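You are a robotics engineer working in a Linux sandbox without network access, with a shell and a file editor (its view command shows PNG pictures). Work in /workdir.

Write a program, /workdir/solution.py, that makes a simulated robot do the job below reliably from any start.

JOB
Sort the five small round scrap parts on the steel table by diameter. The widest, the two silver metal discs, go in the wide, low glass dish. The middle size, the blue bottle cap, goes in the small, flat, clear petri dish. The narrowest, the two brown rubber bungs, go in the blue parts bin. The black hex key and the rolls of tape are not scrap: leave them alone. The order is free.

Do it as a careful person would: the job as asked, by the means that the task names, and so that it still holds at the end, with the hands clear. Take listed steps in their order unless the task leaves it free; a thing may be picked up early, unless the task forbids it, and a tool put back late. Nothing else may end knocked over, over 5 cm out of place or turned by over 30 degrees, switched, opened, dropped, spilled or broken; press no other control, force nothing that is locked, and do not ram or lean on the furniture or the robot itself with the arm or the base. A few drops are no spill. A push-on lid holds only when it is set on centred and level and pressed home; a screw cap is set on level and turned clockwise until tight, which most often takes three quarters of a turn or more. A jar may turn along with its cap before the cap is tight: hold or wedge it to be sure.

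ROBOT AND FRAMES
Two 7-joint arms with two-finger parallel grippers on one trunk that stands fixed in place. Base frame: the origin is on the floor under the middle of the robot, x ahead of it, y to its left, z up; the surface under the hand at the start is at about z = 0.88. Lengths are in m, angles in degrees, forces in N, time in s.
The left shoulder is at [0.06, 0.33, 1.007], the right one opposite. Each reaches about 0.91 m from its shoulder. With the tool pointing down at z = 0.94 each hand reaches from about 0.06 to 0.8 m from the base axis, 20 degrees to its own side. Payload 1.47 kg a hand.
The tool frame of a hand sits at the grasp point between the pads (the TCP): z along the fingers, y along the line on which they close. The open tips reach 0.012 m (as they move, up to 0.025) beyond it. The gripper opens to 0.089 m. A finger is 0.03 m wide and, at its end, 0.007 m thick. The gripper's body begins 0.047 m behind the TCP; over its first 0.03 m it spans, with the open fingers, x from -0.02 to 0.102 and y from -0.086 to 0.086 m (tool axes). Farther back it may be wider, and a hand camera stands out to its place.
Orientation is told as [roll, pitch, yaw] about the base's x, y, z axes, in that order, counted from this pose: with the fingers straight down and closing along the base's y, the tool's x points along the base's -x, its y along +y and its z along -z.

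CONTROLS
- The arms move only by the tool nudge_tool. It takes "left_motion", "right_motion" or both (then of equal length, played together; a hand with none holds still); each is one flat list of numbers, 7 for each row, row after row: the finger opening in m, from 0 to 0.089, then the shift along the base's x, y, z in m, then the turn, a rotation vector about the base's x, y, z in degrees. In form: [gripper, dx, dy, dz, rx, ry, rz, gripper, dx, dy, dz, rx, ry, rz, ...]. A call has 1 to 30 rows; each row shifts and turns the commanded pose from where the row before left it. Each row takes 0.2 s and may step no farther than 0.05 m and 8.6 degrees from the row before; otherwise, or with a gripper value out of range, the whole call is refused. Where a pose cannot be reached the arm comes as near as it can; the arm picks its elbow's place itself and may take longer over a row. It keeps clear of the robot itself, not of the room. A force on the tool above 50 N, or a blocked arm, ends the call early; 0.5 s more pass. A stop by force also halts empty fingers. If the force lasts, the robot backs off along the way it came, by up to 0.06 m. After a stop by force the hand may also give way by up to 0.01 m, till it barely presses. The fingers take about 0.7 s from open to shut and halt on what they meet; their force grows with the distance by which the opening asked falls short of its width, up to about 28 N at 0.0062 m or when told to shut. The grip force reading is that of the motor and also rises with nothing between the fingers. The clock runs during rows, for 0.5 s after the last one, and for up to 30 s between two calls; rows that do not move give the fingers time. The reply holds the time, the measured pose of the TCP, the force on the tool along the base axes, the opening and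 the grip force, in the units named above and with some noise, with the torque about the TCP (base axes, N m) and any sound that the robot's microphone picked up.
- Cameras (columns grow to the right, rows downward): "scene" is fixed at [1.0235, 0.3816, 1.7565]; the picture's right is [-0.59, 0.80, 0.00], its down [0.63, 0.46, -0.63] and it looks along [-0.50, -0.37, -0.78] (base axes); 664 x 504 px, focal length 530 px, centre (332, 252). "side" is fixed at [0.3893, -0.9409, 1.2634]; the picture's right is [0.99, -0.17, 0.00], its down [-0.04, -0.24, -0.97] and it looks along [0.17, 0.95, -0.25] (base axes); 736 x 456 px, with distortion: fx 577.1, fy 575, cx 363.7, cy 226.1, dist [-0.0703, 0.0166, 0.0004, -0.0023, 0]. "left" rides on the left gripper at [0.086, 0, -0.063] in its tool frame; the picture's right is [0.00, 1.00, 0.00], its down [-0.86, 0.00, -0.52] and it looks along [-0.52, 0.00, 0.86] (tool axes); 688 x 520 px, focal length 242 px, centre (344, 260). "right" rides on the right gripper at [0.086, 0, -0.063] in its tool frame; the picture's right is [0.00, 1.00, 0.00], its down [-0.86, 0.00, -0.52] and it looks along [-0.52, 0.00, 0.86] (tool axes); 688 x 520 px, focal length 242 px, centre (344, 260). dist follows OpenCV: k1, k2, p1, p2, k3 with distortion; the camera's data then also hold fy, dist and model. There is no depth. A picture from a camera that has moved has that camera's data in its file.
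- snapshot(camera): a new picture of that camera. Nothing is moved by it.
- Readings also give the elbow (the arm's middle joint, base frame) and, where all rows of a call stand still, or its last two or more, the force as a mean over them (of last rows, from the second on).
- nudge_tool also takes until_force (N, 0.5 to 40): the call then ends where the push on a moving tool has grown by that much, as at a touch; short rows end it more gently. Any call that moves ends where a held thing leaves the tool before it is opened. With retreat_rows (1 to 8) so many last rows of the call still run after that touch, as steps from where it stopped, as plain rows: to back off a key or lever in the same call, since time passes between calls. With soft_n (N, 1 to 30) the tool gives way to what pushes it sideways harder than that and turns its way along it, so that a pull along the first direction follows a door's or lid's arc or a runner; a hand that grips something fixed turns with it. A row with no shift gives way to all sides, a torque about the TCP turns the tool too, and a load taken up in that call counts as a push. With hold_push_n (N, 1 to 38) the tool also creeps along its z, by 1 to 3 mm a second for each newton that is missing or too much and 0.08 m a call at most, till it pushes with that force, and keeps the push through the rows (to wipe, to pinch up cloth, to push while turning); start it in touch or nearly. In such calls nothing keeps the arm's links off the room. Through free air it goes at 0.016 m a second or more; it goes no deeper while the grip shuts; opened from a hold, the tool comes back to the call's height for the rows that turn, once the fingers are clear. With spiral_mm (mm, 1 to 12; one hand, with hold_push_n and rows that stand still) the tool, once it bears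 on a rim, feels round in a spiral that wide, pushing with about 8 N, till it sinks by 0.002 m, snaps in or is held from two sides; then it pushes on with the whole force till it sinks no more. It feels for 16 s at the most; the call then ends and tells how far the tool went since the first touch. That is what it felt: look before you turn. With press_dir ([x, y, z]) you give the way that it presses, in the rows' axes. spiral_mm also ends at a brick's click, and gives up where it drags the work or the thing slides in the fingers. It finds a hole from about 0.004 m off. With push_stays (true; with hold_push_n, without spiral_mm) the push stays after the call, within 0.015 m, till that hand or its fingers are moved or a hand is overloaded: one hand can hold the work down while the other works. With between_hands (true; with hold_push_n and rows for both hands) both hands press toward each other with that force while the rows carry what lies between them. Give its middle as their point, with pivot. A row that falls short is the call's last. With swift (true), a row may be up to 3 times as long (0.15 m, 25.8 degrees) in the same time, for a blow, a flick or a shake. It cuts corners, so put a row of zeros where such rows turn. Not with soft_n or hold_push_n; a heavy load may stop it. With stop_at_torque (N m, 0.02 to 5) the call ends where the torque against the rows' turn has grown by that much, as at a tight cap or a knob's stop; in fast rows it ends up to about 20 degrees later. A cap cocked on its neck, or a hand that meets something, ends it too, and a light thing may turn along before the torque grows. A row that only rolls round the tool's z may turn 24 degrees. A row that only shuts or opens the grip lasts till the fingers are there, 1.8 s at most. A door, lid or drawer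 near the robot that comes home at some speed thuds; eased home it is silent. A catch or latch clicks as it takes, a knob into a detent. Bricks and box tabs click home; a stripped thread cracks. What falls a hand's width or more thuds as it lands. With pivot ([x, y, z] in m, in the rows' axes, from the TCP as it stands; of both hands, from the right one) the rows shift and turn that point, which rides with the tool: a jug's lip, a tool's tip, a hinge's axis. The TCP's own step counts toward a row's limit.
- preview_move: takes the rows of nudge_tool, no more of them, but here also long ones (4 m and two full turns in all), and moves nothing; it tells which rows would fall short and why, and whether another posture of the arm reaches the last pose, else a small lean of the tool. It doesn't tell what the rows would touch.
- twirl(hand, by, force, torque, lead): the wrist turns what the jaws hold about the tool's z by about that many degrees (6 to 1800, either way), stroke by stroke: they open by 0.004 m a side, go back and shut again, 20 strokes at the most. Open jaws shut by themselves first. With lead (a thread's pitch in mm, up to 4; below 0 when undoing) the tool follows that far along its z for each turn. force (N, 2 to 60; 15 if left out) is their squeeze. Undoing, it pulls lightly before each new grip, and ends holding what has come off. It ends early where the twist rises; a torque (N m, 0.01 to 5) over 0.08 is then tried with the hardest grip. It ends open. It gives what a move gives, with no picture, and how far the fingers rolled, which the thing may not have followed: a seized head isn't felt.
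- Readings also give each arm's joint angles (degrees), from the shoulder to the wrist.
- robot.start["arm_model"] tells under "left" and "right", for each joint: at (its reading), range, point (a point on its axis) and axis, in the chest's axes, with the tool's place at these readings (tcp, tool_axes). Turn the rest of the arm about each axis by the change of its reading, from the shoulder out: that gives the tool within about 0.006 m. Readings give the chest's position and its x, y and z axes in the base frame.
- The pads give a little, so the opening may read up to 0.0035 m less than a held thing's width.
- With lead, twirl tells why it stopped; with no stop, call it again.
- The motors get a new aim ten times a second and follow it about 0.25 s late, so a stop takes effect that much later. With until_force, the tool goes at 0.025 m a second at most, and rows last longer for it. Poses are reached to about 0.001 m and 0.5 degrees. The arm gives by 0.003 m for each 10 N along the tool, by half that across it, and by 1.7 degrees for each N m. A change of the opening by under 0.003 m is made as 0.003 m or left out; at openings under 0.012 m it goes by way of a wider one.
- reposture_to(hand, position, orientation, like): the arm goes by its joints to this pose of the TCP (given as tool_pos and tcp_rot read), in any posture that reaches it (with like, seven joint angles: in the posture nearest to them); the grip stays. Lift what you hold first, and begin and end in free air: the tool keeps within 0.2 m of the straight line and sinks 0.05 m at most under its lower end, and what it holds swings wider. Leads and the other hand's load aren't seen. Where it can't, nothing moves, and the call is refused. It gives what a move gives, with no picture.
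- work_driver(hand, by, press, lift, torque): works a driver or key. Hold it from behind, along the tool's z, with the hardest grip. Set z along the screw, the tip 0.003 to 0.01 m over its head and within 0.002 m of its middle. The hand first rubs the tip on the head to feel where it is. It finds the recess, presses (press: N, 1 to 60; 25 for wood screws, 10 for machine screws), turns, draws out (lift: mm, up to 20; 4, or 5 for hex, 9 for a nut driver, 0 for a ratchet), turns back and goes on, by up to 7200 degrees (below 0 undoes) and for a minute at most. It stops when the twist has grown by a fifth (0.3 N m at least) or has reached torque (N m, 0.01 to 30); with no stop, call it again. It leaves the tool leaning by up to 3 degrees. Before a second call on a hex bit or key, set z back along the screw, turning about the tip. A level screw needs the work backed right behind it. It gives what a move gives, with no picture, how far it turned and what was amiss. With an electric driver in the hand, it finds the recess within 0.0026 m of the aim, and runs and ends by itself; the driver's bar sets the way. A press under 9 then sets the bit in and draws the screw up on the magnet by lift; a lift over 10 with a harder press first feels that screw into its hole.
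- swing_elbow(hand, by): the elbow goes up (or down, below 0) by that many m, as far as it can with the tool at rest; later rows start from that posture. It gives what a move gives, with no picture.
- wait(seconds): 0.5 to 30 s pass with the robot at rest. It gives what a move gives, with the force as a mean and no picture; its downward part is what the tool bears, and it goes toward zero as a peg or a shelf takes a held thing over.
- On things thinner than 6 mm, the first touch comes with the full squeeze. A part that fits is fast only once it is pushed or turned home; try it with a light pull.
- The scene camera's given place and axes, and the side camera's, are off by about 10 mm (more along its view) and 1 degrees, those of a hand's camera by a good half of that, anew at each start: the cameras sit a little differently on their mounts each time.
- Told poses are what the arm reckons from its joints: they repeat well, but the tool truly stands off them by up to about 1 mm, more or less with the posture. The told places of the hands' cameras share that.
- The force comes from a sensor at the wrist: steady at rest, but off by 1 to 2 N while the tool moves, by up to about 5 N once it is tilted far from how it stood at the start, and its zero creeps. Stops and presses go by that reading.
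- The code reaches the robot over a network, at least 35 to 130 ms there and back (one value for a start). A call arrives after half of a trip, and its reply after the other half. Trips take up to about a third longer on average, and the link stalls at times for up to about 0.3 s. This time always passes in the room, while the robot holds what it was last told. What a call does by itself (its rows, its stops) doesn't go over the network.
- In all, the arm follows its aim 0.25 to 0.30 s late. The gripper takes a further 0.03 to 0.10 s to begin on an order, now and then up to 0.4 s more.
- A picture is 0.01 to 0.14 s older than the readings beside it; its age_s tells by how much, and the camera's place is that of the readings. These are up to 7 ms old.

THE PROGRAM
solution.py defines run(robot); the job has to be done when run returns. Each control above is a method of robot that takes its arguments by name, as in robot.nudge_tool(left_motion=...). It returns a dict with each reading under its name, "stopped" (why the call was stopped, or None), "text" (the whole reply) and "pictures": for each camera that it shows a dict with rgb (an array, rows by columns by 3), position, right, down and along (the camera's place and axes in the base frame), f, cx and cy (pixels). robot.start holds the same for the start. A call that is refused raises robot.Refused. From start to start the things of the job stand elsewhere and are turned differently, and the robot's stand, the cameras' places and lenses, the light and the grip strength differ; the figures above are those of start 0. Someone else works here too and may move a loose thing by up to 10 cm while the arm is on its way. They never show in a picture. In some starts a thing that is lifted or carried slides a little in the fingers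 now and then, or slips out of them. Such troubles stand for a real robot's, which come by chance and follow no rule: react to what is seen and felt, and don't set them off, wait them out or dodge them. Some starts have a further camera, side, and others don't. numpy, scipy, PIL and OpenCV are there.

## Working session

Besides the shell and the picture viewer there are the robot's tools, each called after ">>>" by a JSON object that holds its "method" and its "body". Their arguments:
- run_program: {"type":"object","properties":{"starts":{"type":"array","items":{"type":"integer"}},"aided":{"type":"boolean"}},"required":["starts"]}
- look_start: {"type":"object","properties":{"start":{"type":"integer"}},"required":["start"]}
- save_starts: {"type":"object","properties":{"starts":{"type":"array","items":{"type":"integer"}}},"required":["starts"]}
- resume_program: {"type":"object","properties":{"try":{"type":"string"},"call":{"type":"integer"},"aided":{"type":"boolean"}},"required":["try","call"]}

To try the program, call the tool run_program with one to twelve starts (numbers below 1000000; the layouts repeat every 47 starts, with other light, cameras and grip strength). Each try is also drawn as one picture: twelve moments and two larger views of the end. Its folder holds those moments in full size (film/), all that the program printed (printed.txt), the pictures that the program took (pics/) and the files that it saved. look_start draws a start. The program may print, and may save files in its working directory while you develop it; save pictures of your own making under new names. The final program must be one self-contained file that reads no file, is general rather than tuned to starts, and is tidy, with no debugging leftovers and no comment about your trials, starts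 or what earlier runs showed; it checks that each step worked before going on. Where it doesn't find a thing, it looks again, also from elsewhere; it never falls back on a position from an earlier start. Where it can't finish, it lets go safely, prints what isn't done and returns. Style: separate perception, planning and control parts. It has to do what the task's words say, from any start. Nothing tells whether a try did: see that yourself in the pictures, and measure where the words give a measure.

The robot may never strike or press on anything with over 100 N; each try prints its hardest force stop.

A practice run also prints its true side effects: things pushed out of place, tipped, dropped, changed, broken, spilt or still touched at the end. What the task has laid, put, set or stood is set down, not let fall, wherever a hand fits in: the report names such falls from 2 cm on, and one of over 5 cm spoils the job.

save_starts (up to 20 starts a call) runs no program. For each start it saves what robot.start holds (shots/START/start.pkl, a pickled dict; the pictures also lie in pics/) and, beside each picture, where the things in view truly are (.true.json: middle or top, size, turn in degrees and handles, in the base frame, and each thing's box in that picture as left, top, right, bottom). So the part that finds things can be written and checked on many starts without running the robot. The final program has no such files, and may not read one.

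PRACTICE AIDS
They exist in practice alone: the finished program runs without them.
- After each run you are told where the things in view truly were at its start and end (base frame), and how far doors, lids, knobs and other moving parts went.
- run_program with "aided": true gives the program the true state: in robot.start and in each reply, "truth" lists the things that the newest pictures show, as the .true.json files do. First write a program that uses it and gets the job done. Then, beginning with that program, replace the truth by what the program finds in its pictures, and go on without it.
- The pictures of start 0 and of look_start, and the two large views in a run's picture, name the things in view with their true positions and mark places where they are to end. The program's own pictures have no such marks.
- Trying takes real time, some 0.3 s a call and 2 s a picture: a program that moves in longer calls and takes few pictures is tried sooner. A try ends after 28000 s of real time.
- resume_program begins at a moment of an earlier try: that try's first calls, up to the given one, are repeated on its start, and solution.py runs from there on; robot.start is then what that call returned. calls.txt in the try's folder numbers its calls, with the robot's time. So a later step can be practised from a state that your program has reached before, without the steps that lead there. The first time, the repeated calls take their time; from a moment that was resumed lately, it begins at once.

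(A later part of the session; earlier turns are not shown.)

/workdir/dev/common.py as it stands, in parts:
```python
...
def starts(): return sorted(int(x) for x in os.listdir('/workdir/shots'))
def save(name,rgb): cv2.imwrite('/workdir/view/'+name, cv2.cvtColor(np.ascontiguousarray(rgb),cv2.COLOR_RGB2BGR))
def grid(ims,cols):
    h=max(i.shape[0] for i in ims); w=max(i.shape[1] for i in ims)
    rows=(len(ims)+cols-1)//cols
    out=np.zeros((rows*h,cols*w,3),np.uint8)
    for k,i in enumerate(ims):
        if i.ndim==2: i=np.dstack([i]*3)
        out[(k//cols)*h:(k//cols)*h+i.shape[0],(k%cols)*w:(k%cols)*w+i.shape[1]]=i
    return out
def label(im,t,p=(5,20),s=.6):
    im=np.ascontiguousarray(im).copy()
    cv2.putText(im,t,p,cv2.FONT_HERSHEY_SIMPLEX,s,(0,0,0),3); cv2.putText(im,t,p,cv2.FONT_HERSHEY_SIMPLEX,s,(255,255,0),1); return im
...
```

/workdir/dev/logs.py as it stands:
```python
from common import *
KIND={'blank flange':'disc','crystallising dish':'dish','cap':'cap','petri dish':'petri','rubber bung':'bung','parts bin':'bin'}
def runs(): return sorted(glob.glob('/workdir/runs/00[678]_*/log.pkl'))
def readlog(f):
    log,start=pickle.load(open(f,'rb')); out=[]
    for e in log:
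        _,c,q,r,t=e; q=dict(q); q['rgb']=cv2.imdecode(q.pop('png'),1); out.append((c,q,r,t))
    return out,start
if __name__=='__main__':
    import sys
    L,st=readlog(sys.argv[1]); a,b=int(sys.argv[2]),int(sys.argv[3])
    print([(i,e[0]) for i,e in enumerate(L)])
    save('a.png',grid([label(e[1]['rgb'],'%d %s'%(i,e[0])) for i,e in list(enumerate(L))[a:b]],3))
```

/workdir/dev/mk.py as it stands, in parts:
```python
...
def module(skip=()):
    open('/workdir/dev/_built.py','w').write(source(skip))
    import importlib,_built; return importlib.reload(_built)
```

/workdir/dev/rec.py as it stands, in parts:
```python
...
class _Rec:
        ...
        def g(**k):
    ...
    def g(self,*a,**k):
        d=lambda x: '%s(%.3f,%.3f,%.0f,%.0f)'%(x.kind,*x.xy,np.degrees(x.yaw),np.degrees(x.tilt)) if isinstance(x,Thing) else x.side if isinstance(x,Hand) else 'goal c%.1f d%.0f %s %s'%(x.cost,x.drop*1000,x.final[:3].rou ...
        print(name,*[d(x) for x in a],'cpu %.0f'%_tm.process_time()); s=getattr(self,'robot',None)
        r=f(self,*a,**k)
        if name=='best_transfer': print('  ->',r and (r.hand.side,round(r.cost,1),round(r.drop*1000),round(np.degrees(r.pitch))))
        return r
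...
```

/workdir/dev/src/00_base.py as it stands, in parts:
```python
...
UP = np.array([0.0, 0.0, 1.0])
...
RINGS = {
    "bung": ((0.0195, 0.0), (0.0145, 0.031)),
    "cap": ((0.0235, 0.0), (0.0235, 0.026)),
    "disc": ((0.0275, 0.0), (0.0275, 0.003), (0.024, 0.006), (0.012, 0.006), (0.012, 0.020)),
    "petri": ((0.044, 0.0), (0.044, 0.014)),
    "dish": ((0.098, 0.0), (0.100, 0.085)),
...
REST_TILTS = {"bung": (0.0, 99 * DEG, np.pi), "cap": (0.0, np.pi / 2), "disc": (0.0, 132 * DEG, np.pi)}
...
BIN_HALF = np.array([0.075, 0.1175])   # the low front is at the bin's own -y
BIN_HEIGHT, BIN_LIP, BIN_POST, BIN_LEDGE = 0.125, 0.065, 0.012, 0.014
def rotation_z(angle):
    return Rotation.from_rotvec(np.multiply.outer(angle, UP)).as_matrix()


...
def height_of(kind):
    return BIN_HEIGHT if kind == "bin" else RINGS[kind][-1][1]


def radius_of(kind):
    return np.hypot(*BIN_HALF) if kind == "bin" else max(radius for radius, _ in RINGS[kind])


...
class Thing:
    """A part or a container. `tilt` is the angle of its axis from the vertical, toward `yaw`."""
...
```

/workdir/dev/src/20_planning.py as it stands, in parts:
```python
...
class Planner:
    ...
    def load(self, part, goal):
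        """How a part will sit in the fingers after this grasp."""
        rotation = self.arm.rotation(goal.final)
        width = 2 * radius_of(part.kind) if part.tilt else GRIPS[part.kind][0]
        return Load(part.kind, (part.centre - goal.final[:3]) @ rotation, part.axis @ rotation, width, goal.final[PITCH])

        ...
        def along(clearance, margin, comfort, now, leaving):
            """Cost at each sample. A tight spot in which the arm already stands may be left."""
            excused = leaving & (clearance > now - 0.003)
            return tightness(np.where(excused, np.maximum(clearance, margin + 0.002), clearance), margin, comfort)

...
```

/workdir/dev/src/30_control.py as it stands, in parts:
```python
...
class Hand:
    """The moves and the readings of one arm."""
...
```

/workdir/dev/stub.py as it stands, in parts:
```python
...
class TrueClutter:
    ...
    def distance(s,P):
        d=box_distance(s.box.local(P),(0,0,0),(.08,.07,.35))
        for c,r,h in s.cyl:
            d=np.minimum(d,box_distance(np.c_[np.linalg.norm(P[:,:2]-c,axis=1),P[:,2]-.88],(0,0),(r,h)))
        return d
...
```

View /workdir/view/a.png

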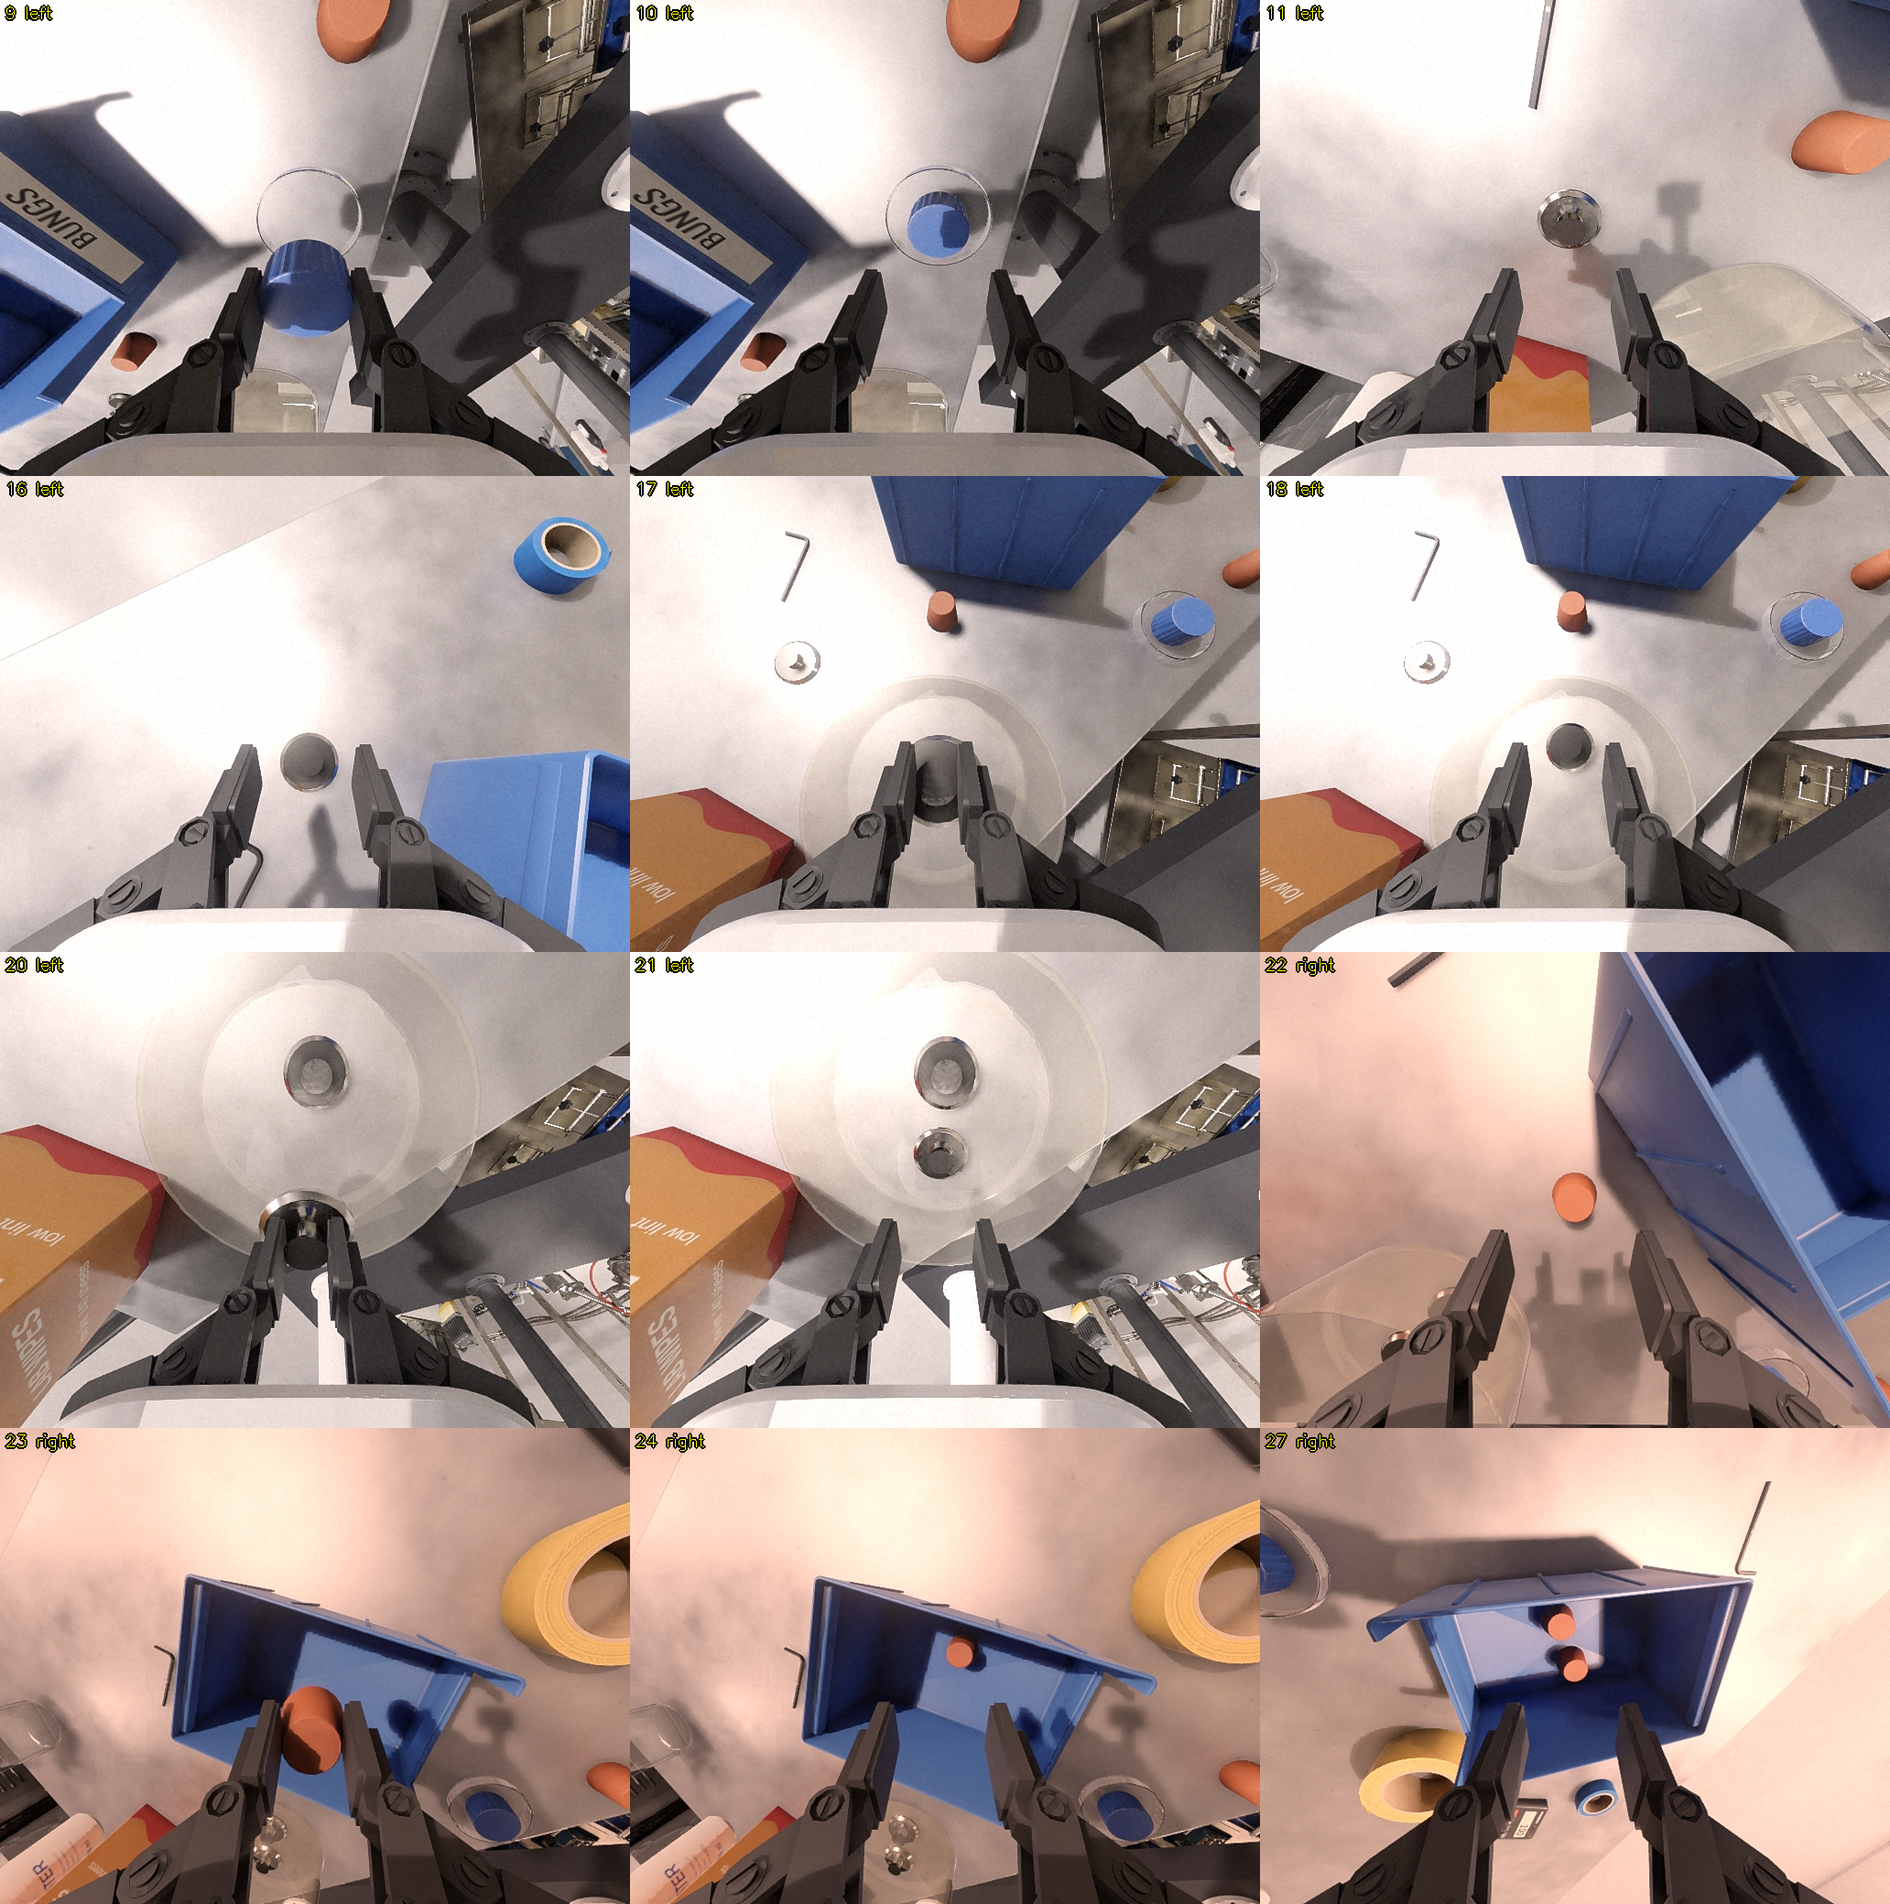

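```bash
cd /workdir/dev; sed -n 360,432p src/20_planning.py; python - <<'E'
from logs import *
L,st=readlog('/workdir/runs/008_start13/log.pkl')
print(L[3][1].keys(), L[3][1]['dist'], type(L[3][1]['position']), L[8][2].keys())
for s in starts():
    d=load(s); print(s,[(c,p['rgb'].shape[:2],round(p['f']),p.get('model'),np.round(p.get('dist',[0])[:2],2).tolist()) for c,p in d['pictures'].items()]) if s%6==0 else None
E
```

```text
        """Goals for taking a part; the fingers close level and stay off its support."""
        width, tip_height, grip_height = GRIPS[part.kind]
        middle = part.centre
        if part.tilt:
            width, tip_height = 2 * radius_of(part.kind), 0.005
            if part.kind == "disc":
                middle = middle - 0.007 * part.axis
            grip_height = max(middle[Z] - part.floor, 0.015)
        lying = 0 < part.tilt < np.pi
        bearing = self.arm.bearing(middle)

        def realise(settings):
            roll, pitch = settings[:, 0], settings[:, 1] * (np.abs(settings[:, 1]) > 4 * DEG)
            sine, cosine = np.sin(np.abs(pitch)) + 1e-9, np.cos(pitch)
            # The part's axis is to halve the pad's level chord at the height of the grip.
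            rise = min(grip_height - tip_height, 0.009)
            chord = (-rise * sine / cosine + np.minimum(rise * cosine / sine, 2 * FINGER_HALF_WIDTH / cosine
                                                        - rise * sine / cosine)) / 2
            ahead = np.where(pitch < 0, -1, 1) * (FINGER_HALF_WIDTH * cosine - tip_reach(width) * sine - chord)
            final = np.zeros((len(settings), 6))
            final[:, :2] = middle[:2] + ahead[:, None] * np.stack([np.cos(bearing + roll), np.sin(bearing + roll)], 1)
            final[:, Z] = part.floor + tip_height + tip_reach(width) * cosine + FINGER_HALF_WIDTH * sine
            final[:, ROLL], final[:, PITCH] = roll + wrap(bearing - self.arm.bearing(final)), pitch
            cost = 2.5 * pitch ** 2 + 0.5 * np.abs(pitch) + self.table_cost(final, spheres, part.floor)
            if lying:
                cost += np.minimum(80 * np.sin(bearing + roll - part.yaw) ** 2, 12)
            return final, cost, np.zeros(len(settings))

        goals = []
        for extra, penalty in ((0.026, 0.0), (0.016, 1.0)):
            if not goals or goals[0].cost > 2.5:
                gap = min(width + extra, OPEN)
                spheres = hand_spheres(gap)
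                low, high = (-MAX_ROLL, pitches[0], 0), (MAX_ROLL, pitches[1], 1)
                found = self.search(realise, low, high, gap, spheres, 0.07, 1500)
                goals = sorted(goals + [replace(g, cost=g.cost + penalty) for g in found], key=lambda g: g.cost)
        return goals

    def table_cost(self, poses, spheres, floor):
        """Cost of the hand coming near the floor under it; the fingertips may come nearest."""
        heights = poses[:, Z, None] + self.arm.rotation(poses)[:, 2] @ spheres[:, :3].T - spheres[:, 3] - floor
        tips = spheres[:, 3] < 0.007
        return (tightness(heights[:, ~tips].min(1), 0.005, TOUCH_COMFORT)
                + tightness(heights[:, tips].min(1), 0.002, 0.004))

    def load(self, part, goal):
        """How a part will sit in the fingers after this grasp."""
        rotation = self.arm.rotation(goal.final)
        width = 2 * radius_of(part.kind) if part.tilt else GRIPS[part.kind][0]
        return Load(part.kind, (part.centre - goal.final[:3]) @ rotation, part.axis @ rotation, width, goal.final[PITCH])

    def places(self, load, middle, half, floor, rise, spot_cost, tilt_limit, max_drop=0.0):
        """Goals for setting a load down within `half` of `middle`, on a floor at that height."""
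        gap = load.width + RELEASE[load.kind]
        hand = hand_spheres(gap)
        spheres = np.vstack([hand, load.spheres()])

        def realise(settings):
            x, y, drop, roll, pitch, lean = settings[:, :6].T
            drop = np.maximum(drop, 0)
            final = np.stack([x, y, np.zeros_like(x), roll, pitch, lean], 1)
            rotation, bearing = self.arm.rotation(final), self.arm.bearing(final)
            final[:, Z] = floor + drop + depth_below_centre(load.kind, rotation[:, 2] @ load.axis)
            final[:, :3] -= rotation @ load.centre
            final[:, ROLL] += wrap(bearing - self.arm.bearing(final))
            tilt = np.hypot(pitch - load.pitch, lean)
            cost = spot_cost(settings[:, :2]) + 2 * (drop > 0) + 250 * drop + self.table_cost(final, hand, floor)
            return final, cost + 0.5 * tilt + 2 * (tilt / tilt_limit) ** 2 + 0.5 * pitch ** 2, drop

        lean = tilt_limit * 0.7 if tilt_limit > 30 * DEG else 0.0
        low = (*(middle - half), -max_drop / 2, -MAX_ROLL, max(load.pitch - tilt_limit, -55 * DEG), -lean, 0)
        high = (*(middle + half), max_drop, MAX_ROLL, min(load.pitch + tilt_limit, 68 * DEG), lean, 1)
        if max_drop:
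dict_keys(['position', 'right', 'down', 'along', 'f', 'cx', 'cy', 'fy', 'dist', 'model', 'age_s', 'rgb']) [-0.0703  0.0166  0.0004 -0.0023  0.    ] <class 'numpy.ndarray'> dict_keys(['stopped', 'time', 'left_tool_pos', 'left_tcp_rot', 'left_wrist_force', 'left_wrist_torque', 'left_finger_gap', 'left_finger_force', 'left_joint angles', 'left_elbow', 'right_tool_pos', 'right_tcp_rot', 'right_wrist_force', 'right_wrist_torque', 'right_finger_gap', 'right_finger_force', 'right_joint angles', 'right_elbow', 'chest position', 'chest axes', "left joints allow a turn about the tool's z of", "right joints allow a turn about the tool's z of", 'left_mean force', 'right_mean force'])
0 [('scene', (504, 664), 530, None, [0]), ('right', (520, 688), 242, None, [0]), ('left', (520, 688), 242, None, [0]), ('side', (456, 736), 577, 'radial', [-0.07, 0.02])]
6 [('scene', (504, 664), 478, None, [0]), ('right', (520, 688), 242, None, [0]), ('left', (520, 688), 242, None, [0]), ('side', (456, 736), 455, 'radial', [-0.07, 0.02])]
12 [('scene', (504, 664), 446, None, [0]), ('right', (520, 688), 242, None, [0]), ('left', (520, 688), 242, None, [0]), ('side', (456, 736), 558, 'radial', [-0.07, 0.02])]
18 [('scene', (504, 664), 482, None, [0]), ('right', (520, 688), 242, None, [0]), ('left', (520, 688), 242, None, [0]), ('side', (456, 736), 462, 'radial', [-0.07, 0.02])]
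24 [('scene', (504, 664), 597, None, [0]), ('right', (520, 688), 242, None, [0]), ('left', (520, 688), 242, None, [0]), ('side', (456, 736), 534, 'radial', [-0.07, 0.02])]
30 [('scene', (504, 664), 457, None, [0]), ('right', (520, 688), 242, None, [0]), ('left', (520, 688), 242, None, [0]), ('side', (456, 736), 555, 'radial', [-0.07, 0.02])]
48 [('scene', (504, 664), 482, None, [0]), ('right', (520, 688), 242, None, [0]), ('left', (520, 688), 242, None, [0]), ('side', (456, 736), 577, 'radial', [-0.07, 0.02])]
```

```bash
cd /workdir/dev; cat > src/10_perception.py <<'E'


# ======================================================================================
# Perception
# ======================================================================================

COLOUR = {"bung": "orange", "cap": "blue", "bin": "blue"}
# The circles of each round thing that show as edges, and how many samples each one gets.
EDGE_RINGS = {
    "bung": ((0.0195, 0.0, 24), (0.0145, 0.031, 18)),
    "cap": ((0.0235, 0.0, 24), (0.0235, 0.026, 24)),
    "disc": ((0.0272, 0.002, 32), (0.012, 0.020, 10)),
    "petri": ((0.0432, 0.013, 32), (0.0432, 0.002, 16)),
    "dish": ((0.099, 0.084, 36), (0.097, 0.003, 36)),
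}
GRAIN = {"bung": 0.0012, "cap": 0.0012, "disc": 0.0012, "petri": 0.0012, "dish": 0.0025, "bin": 0.0025}
WORKSPACE = np.array([[0.15, -0.85], [1.2, 0.85]])


def ramp(value, low, high):
    return np.clip((value - low) / (high - low), 0, 1)


def sample(image, pixels):
    """The image at these pixels; zero outside of it."""
    flat = np.asarray(pixels, np.float32).reshape(-1, 2)
    padded = np.resize(flat, (len(flat) // 1024 + 1, 1024, 2))
    values = cv2.remap(image, padded, None, cv2.INTER_LINEAR).reshape(-1, *image.shape[2:])
    return values[:len(flat)].reshape(pixels.shape[:-1] + image.shape[2:])


@dataclass
class Camera:
    """Where a picture was taken from. The rows of `axes` are its right, down and along."""
    name: str
    eye: np.ndarray
    axes: np.ndarray
    matrix: np.ndarray
    distortion: np.ndarray

    @classmethod
    def of(cls, name, picture):
        matrix = np.array([[picture["f"], 0, picture["cx"] - 0.5],
                           [0, picture.get("fy", picture["f"]), picture["cy"] - 0.5], [0, 0, 1]])
        axes = Rotation.from_matrix([picture["right"], picture["down"], picture["along"]]).as_matrix()
        return cls(name, np.array(picture["position"]), axes, matrix, np.array(picture.get("dist", np.zeros(5))))

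    def corrected(self, correction):
        """The camera after a small shift and turn in its own frame."""
        return replace(self, eye=self.eye + correction[:3] @ self.axes,
                       axes=Rotation.from_rotvec(correction[3:]).as_matrix() @ self.axes)

    def project(self, points):
        local = (points - self.eye).astype(np.float32).reshape(-1, 3) @ self.axes.T.astype(np.float32)
        depth = np.maximum(local[:, 2], 1e-6)
        x, y = np.clip(local[:, 0] / depth, -3, 3), np.clip(local[:, 1] / depth, -3, 3)
        if self.distortion.any():
            k1, k2, p1, p2, k3 = self.distortion.tolist()
            square = np.minimum(x * x + y * y, 1.5)
            scale = 1 + square * (k1 + square * (k2 + square * k3)) + 2 * p1 * y + 2 * p2 * x
            x, y = x * scale + p2 * square, y * scale + p1 * square
        (fx, _, cx), (_, fy, cy), _ = self.matrix.tolist()
        return np.stack([fx * x + cx, fy * y + cy], -1).reshape(points.shape[:-1] + (2,))

    def rays(self, pixels):
        """Unit directions through pixels."""
        flat = cv2.undistortPoints(pixels.reshape(-1, 1, 2).astype(float), self.matrix, self.distortion)[:, 0]
        rays = np.column_stack([flat, np.ones(len(flat))]) @ self.axes
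        return (rays / np.linalg.norm(rays, axis=1, keepdims=True)).reshape(pixels.shape[:-1] + (3,))

    def on_level(self, rays, level):
        """Where rays meet a level plane; those that don't end far away."""
        return self.eye[:2] + rays[..., :2] * ((level - self.eye[2]) / np.minimum(rays[..., 2:], -1e-3))

    def pixel_size(self, point):
        return np.linalg.norm(point - self.eye) / self.matrix[0, 0]


def edge_field(image):
    """Each pixel's edge as a vector at twice the angle of its normal, about 1 long where it is clear."""
    image = cv2.GaussianBlur(image, (0, 0), 0.6)
    gx, gy = (cv2.Scharr(image, cv2.CV_32F, *order, scale=1 / 32) for order in ((1, 0), (0, 1)))
    channels = np.ones((1, 3), np.float32)
    xx, yy, xy = (cv2.GaussianBlur(cv2.transform(product, channels), (0, 0), 0.8)
                  for product in (gx * gx, gy * gy, gx * gy))
    energy = xx + yy
    grain = np.exp(cv2.GaussianBlur(np.log(energy + 0.1), (0, 0), 8))
    scale = np.sqrt(energy * cv2.GaussianBlur(energy, (0, 0), 2.5)) + 1.5 * grain
    return np.dstack([(xx - yy) / scale, 2 * xy / scale])


def bin_edges():
    """The bin's edges in its own frame, as short strokes."""
    (w, l), h, post = BIN_HALF - 0.002, BIN_HEIGHT, BIN_HALF[0] - BIN_POST
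    half = [((w, -l, h), (w, l, h)), ((w, l, h), (0, l, h)), ((w, -l, 0), (w, l, 0)), ((w, l, 0), (0, l, 0)),
            ((w, -l, 0), (0, -l, 0)), ((w, l, 0), (w, l, h)), ((w, -l, 0), (w, -l, h)),
            ((post, -l, BIN_LIP), (0, -l, BIN_LIP)), ((post, -l, BIN_LIP), (post, -l, h))]
    lines = [np.linspace(a, b, int(np.linalg.norm(np.subtract(a, b)) / 0.016) + 2) for a, b in half]
    strokes = np.concatenate([np.stack([line[:-1], line[1:]], 1) for line in lines])
    return np.concatenate([strokes, strokes * [-1, 1, 1]])


def outline(thing, eye=None):
    """A thing's edges as short strokes from its centre; of solid parts only those that face the eye."""
    if thing.kind == "bin":
        return (bin_edges() - BIN_HEIGHT / 2 * UP) @ rotation_z(thing.yaw).T
    frame = Rotation.from_euler("ZY", [thing.yaw, thing.tilt]).as_matrix()
    middle, strokes = height_of(thing.kind) / 2, []
    for radius, height, count in EDGE_RINGS[thing.kind]:
        angles = 2 * np.pi * np.arange(count)[:, None] / count + [-0.04, 0.04]
        strokes.append(np.stack([radius * np.cos(angles), radius * np.sin(angles),
                                 np.full(angles.shape, height - middle)], -1))
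    if thing.kind in COLOUR and eye is not None:
        (foot, _), (top, height) = RINGS[thing.kind]
        x, y, z = (eye - thing.centre) @ frame
        girth = foot + (top - foot) * (z + middle) / height
        strokes = [ring[(end * z > middle) | (ring[:, 0, :2] @ (x, y) > girth * np.hypot(*ring[0, 0, :2]))]
                   for ring, end in zip(strokes, (-1, 1))]
        if np.hypot(x, y) > abs(girth):
            for angle in np.arctan2(y, x) + np.arccos(girth / np.hypot(x, y)) * np.array([-1, 1]):
                way = np.array([np.cos(angle), np.sin(angle), 0])
                line = np.linspace(foot * way - middle * UP, top * way + middle * UP, 6)
                strokes.append(np.stack([line[:-1], line[1:]], 1))
    return np.concatenate(strokes) @ frame.T


class View:
    """One picture, made ready for finding things in it."""

    def __init__(self, camera, rgb, white, body):
        self.camera = camera
        image = rgb.astype(np.float32) / white.astype(np.float32)
        self.edges = [edge_field(image), edge_field(cv2.pyrDown(image))]
        red, green, blue = cv2.split(cv2.GaussianBlur(image, (0, 0), 0.8))
        self.colours = {"blue": ramp((blue - np.maximum(red, green)) / (blue + 25), 0.06, 0.15),
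                        "orange": ramp((red - np.maximum(blue, green)) / (red + 25), 0.10, 0.20)}
        brightest, darkest = np.max([red, green, blue], 0), np.min([red, green, blue], 0)
        self.colourful = ramp((brightest - darkest) / (brightest + 25), 0.18, 0.28)
        self.brightness = brightest
        self.open = self.beside(body, rgb.shape[:2])

    def pixel_grid(self, step, shape=None):
        rows, columns = (np.arange((step - 1) / 2, size, step) for size in shape or self.open.shape)
        return np.stack(np.meshgrid(columns, rows), -1)

    def beside(self, body, shape):
        """The mask of the pixels that the robot's own body leaves open."""
        offsets = body[:, :3] - self.camera.eye
        distances = np.linalg.norm(offsets, axis=1)
        sines = (body[:, 3] + 0.002) / distances + 0.015
        ahead = (sines < 0.7) & (offsets @ self.camera.axes[2] > 0)
        cosines = self.camera.rays(self.pixel_grid(4, shape)) @ (offsets / distances[:, None])[ahead].T
        free = (cosines < np.sqrt(1 - sines[ahead] ** 2)).all(-1)
        return cv2.resize(free.astype(np.float32), shape[::-1])

    def coarse(self, thing):
        return self.camera.pixel_size(thing.centre) < GRAIN[thing.kind] / 1.6

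    def edge_match(self, strokes, coarse):
        """How well the picture's edges run along each stroke."""
        ends = self.camera.project(strokes)
        field = sample(self.edges[int(coarse)], (ends[..., 0, :] + ends[..., 1, :]) / (4 if coarse else 2))
        dx, dy = np.moveaxis(ends[..., 1, :] - ends[..., 0, :], -1, 0)
        return (field[..., 0] * (dy * dy - dx * dx) - 2 * field[..., 1] * dx * dy) / (dx * dx + dy * dy + 1e-6)

    def sees(self, points, blockers):
        """Which points are in the picture and hidden neither by the robot nor by the blockers."""
        seen = sample(self.open, self.camera.project(points)) > 0.9
        rays = self.camera.eye - points
        rays /= np.linalg.norm(rays, axis=1, keepdims=True)
        lengths = np.arange(0.012, min(0.45, np.linalg.norm(self.camera.eye - points[0]) - 0.03), 0.004)
        way = (points[:, None] + rays[:, None] * lengths[:, None]).reshape(-1, 3)
        for blocker in blockers:
            seen &= (blocker.distance(way) > 0.0005).reshape(len(points), -1).all(1)
        return seen

    def fit(self, thing, reach, blockers):
        """The thing where its edges match best within reach, the match, and the share of it that shows."""
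        coarse, thing = self.coarse(thing), replace(thing)
        step = self.camera.pixel_size(thing.centre) * (1 + coarse)
        turning = thing.kind == "bin" or 0 < thing.tilt < np.pi
        for step, reach in ((max(step, reach / 14), reach), (step / 2, 2 * step), (step / 6, step / 2)):
            strokes = outline(thing, self.camera.eye)
            seen = self.sees(thing.centre + strokes.mean(1), blockers + [thing] * (thing.kind == "bin"))
            if seen.sum() < 6:
                return thing, 0.0, 0.0
            steps = step * np.arange(-round(reach / step), round(reach / step) + 1)
            shifts = np.stack(np.meshgrid(steps, steps, 0), -1).reshape(-1, 3)
            turns = steps[np.abs(steps) < 0.012] / radius_of(thing.kind) if turning else np.zeros(1)
            matches = np.array([self.edge_match(thing.centre + shifts[:, None, None] + strokes[seen] @ turn.T, coarse)
                                for turn in rotation_z(turns)]).mean(-1)
            turn, shift = np.unravel_index(matches.argmax(), matches.shape)
            thing.xy, thing.yaw = thing.xy + shifts[shift, :2], thing.yaw + turns[turn]
        return thing, float(matches.max()), seen.mean()
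E
cat > pdev.py <<'E'
from logs import *; import mk,sys,time
S=mk.module(); np.set_printoptions(precision=3,suppress=True,linewidth=170)
def things(T,all=False):
    out=[]
    for t in T:
        if t['name'] in KIND and t['foot_top_z'][0]<.89:
            k=KIND[t['name']]; x=S.Thing(k,np.array(t['centre'][:2]),np.radians(t['yaw']) if k=='bin' else 0.,floor=.884 if t['foot_top_z'][0]>.882 else .88)
            if t['tilt']>20 and k in S.HOME: x.tilt=min(S.REST_TILTS[k],key=lambda a:abs(a-np.radians(t['tilt']))); x.yaw=np.radians(t['yaw'])
            out.append(x)
    return out
class R0:
    def __init__(s,st): s.start=st
def body(st,r,T=()):
    B=[]
    for side in S.SIDES:
        h=S.Hand(R0(st),dict(r),side); B.append(h.body())
    for t in T or ():
        if t['name'] in KIND and t['foot_top_z'][0]>.89: B.append(np.array([[*t['centre'],t['size'][0]/2+.002]]))
    return np.vstack(B)
def white(rgb):
    p=rgb.reshape(-1,3)[::7].astype(float); m=p.mean(1); p=p[(m>60)&(p.max(1)<245)]
    return np.median(p/p.mean(1,keepdims=True),axis=0)
def draw(im,cam,th,col=(0,255,0),k=1,o=(0,0),seen=None):
    e=(cam.project(th.centre+S.outline(th,cam.eye).mean(1))+.5-o)*k-.5
    for i,p in enumerate(e):
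        if np.abs(p).max()<1e4: cv2.circle(im,tuple((p*16).astype(int).tolist()),16,col if seen is None or seen[i] else (255,0,0),-1,cv2.LINE_AA,4)
def crop(rgb,cam,th,size=260,others=(),seen=None):
    e=cam.project(th.centre+S.outline(th,cam.eye).mean(1)); e=np.clip(e,-50,800); c=(e.max(0)+e.min(0))/2; h=np.ptp(e,axis=0).max()*.7+5; k=size/2/h; o=c-h
    im=cv2.warpAffine(rgb,np.array([[k,0,(.5-o[0])*k-.5],[0,k,(.5-o[1])*k-.5]],float),(size,size),flags=cv2.INTER_CUBIC)
    draw(im,cam,th,k=k,o=o,seen=seen)
    return im
E
cat > p1.py <<'E'
from pdev import *
kind=sys.argv[1]; ims=[]
for f in runs()[int(sys.argv[2])::4]:
    L,st=readlog(f); W={}; n=0
    for i,(c,p,r,T) in enumerate(L):
        W.setdefault(c,white(p['rgb'])); cam=S.Camera.of(c,p); TH=things(T); v=None
        for th in TH:
            if th.kind!=kind or i<4 or i>7 and np.linalg.norm(cam.eye-th.centre)>.33 or n>=12: continue
            v=v or S.View(cam,p['rgb'],W[c],body(st,r,T)); bl=[b for b in TH if b.kind=='bin' and b is not th]
            t0=time.time(); g,m,sh=v.fit(th,.02,bl)
            if sh<.3: continue
            n+=1; ims.append(label(crop(p['rgb'],cam,g,seen=v.sees(g.centre+S.outline(g,cam.eye).mean(1),bl+[g]*(kind=='bin'))),'%d %s m%.2f s%.1f e%.0f t%.2f'%(i,c,m,sh,1e3*np.linalg.norm(g.xy-th.xy),time.time()-t0),s=.45))
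save('a.png',grid(ims[:42],7))
E
time python p1.py bin 0
```

```text
real	0m7.802s
user	0m10.873s
sys	0m0.478s
```

View /workdir/view/a.png

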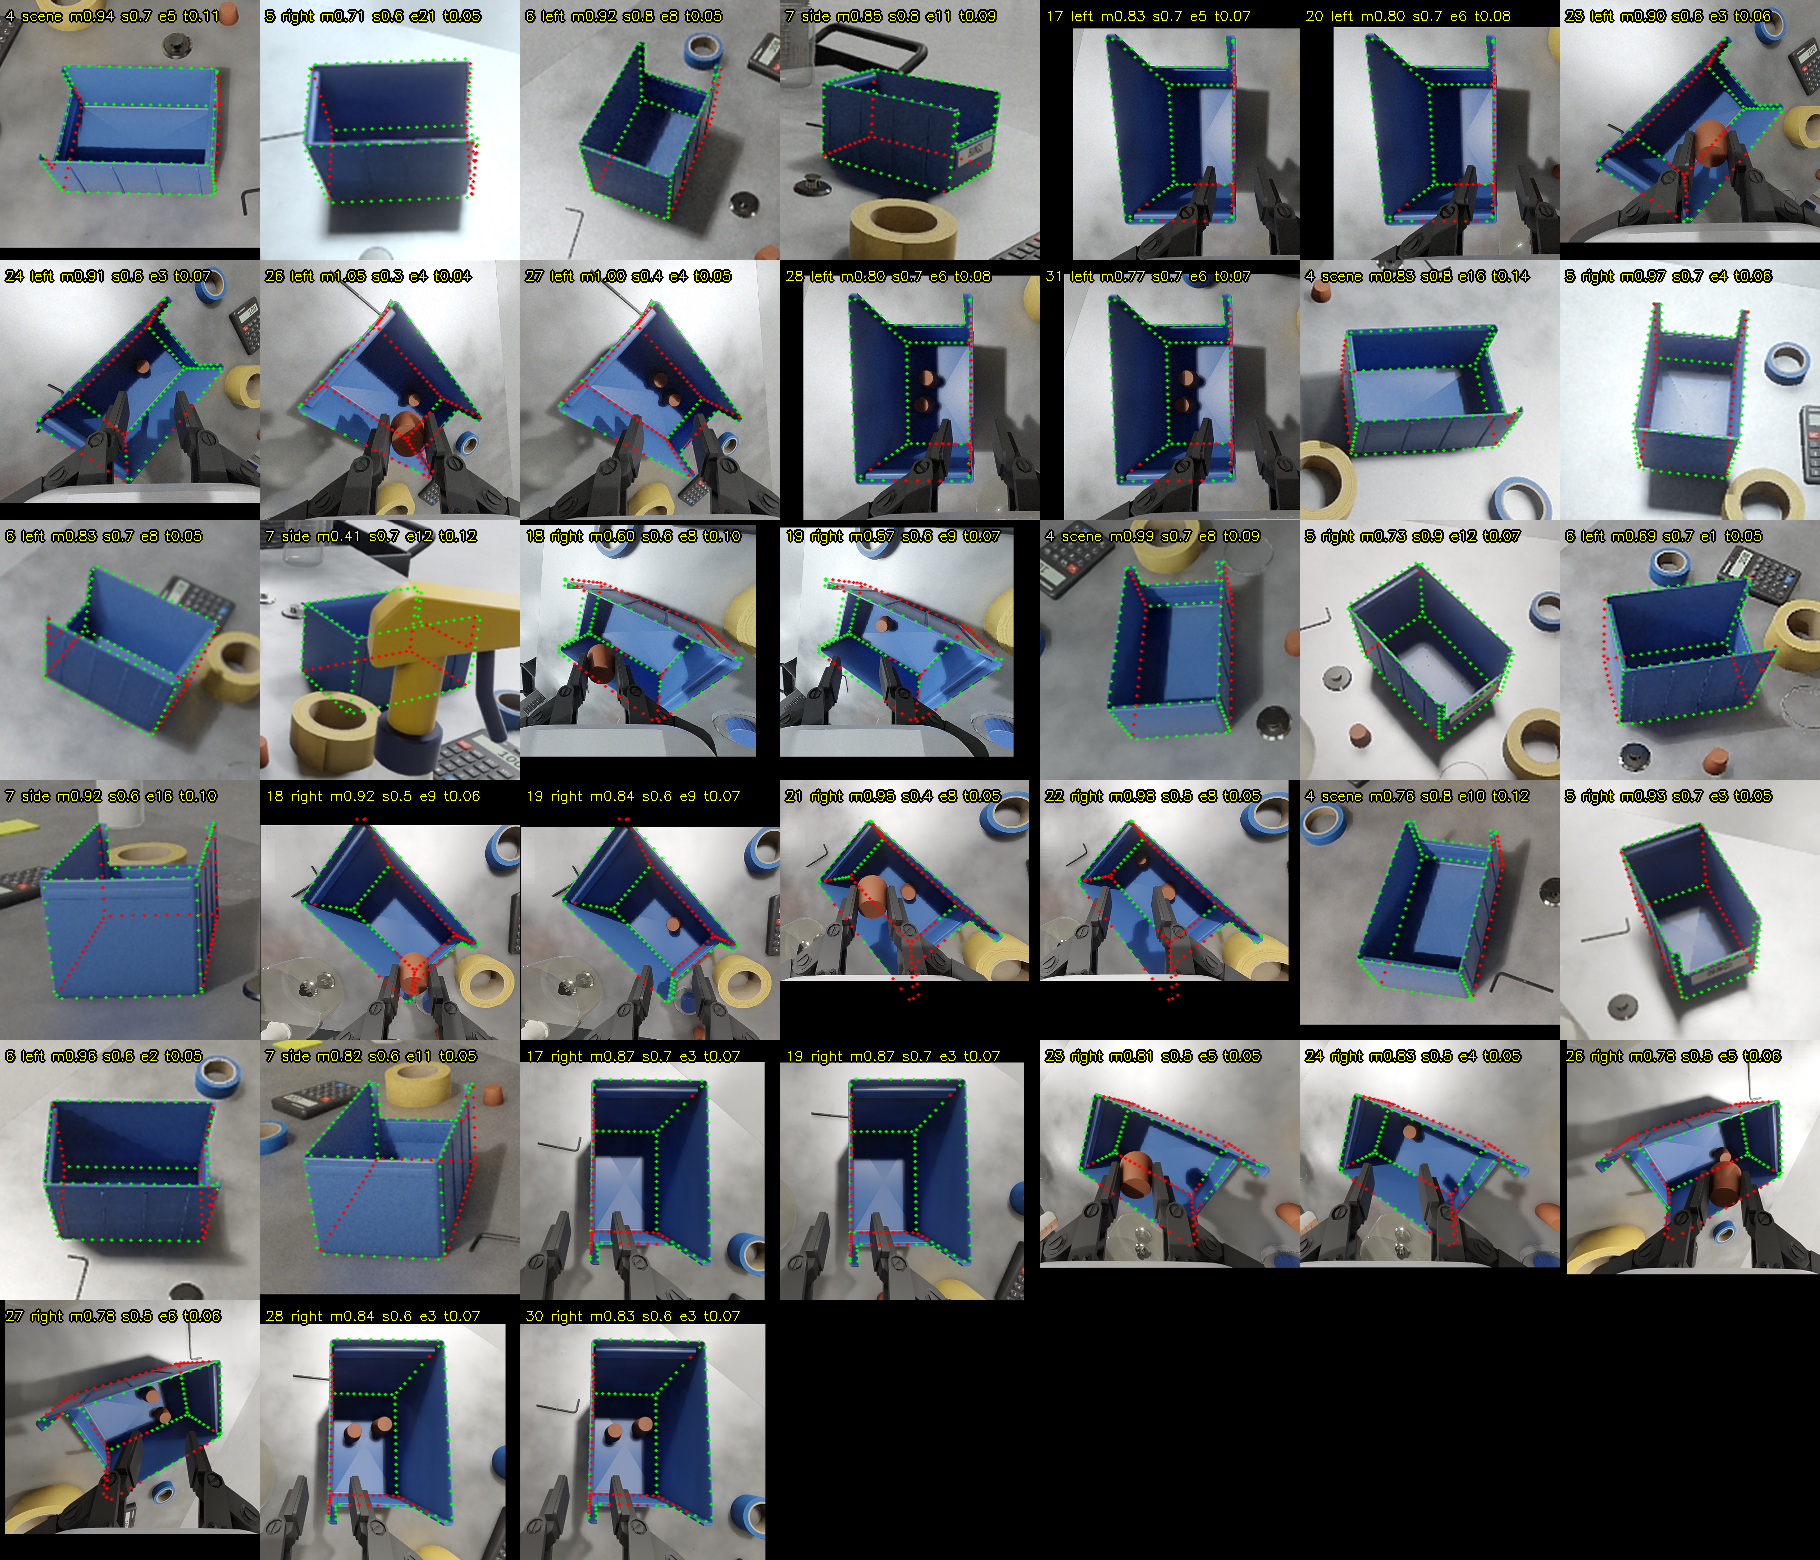

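```bash
cd /workdir/dev; sed -i 's/BIN_HALF - 0.002, BIN_HEIGHT/BIN_HALF - 0.001, BIN_HEIGHT/; s/- 0.03), 0.004)/- 0.03), 0.0025)/; s/blocker.distance(way) > 0.0005/blocker.distance(way) > -0.0012/' src/10_perception.py
cat > p1.py <<'E'
from pdev import *
ims=[]
for kind in sys.argv[1].split(','):
  n0=len(ims)
  for f in runs()[int(sys.argv[2])::4]:
    L,st=readlog(f); W={}; n=0
    for i,(c,p,r,T) in enumerate(L):
        W.setdefault(c,white(p['rgb'])); cam=S.Camera.of(c,p); TH=things(T); v=None
        for th in TH:
            if th.kind!=kind or i<4 or i>7 and np.linalg.norm(cam.eye-th.centre)>.26 or n>=6 or len(ims)-n0>=20 or i in(5,) : continue
            v=v or S.View(cam,p['rgb'],W[c],body(st,r,T)); bl=[b for b in TH if b.kind=='bin' and b is not th]
            t0=time.time(); g,m,sh=v.fit(th,.02,bl)
            if sh<.3: continue
            n+=1; ims.append(label(crop(p['rgb'],cam,g,180,seen=v.sees(g.centre+S.outline(g,cam.eye).mean(1),bl+[g]*(kind=='bin'))),'%d %s m%.2f s%.1f e%.0f'%(i,c[:2],m,sh,1e3*np.linalg.norm(g.xy-th.xy)),s=.45))
            if i<8: break
save('a.png',grid(ims,10))
E
time python p1.py dish,petri,disc,cap 1
```

```text
real	0m12.000s
user	0m14.135s
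sys	0m0.452s
```

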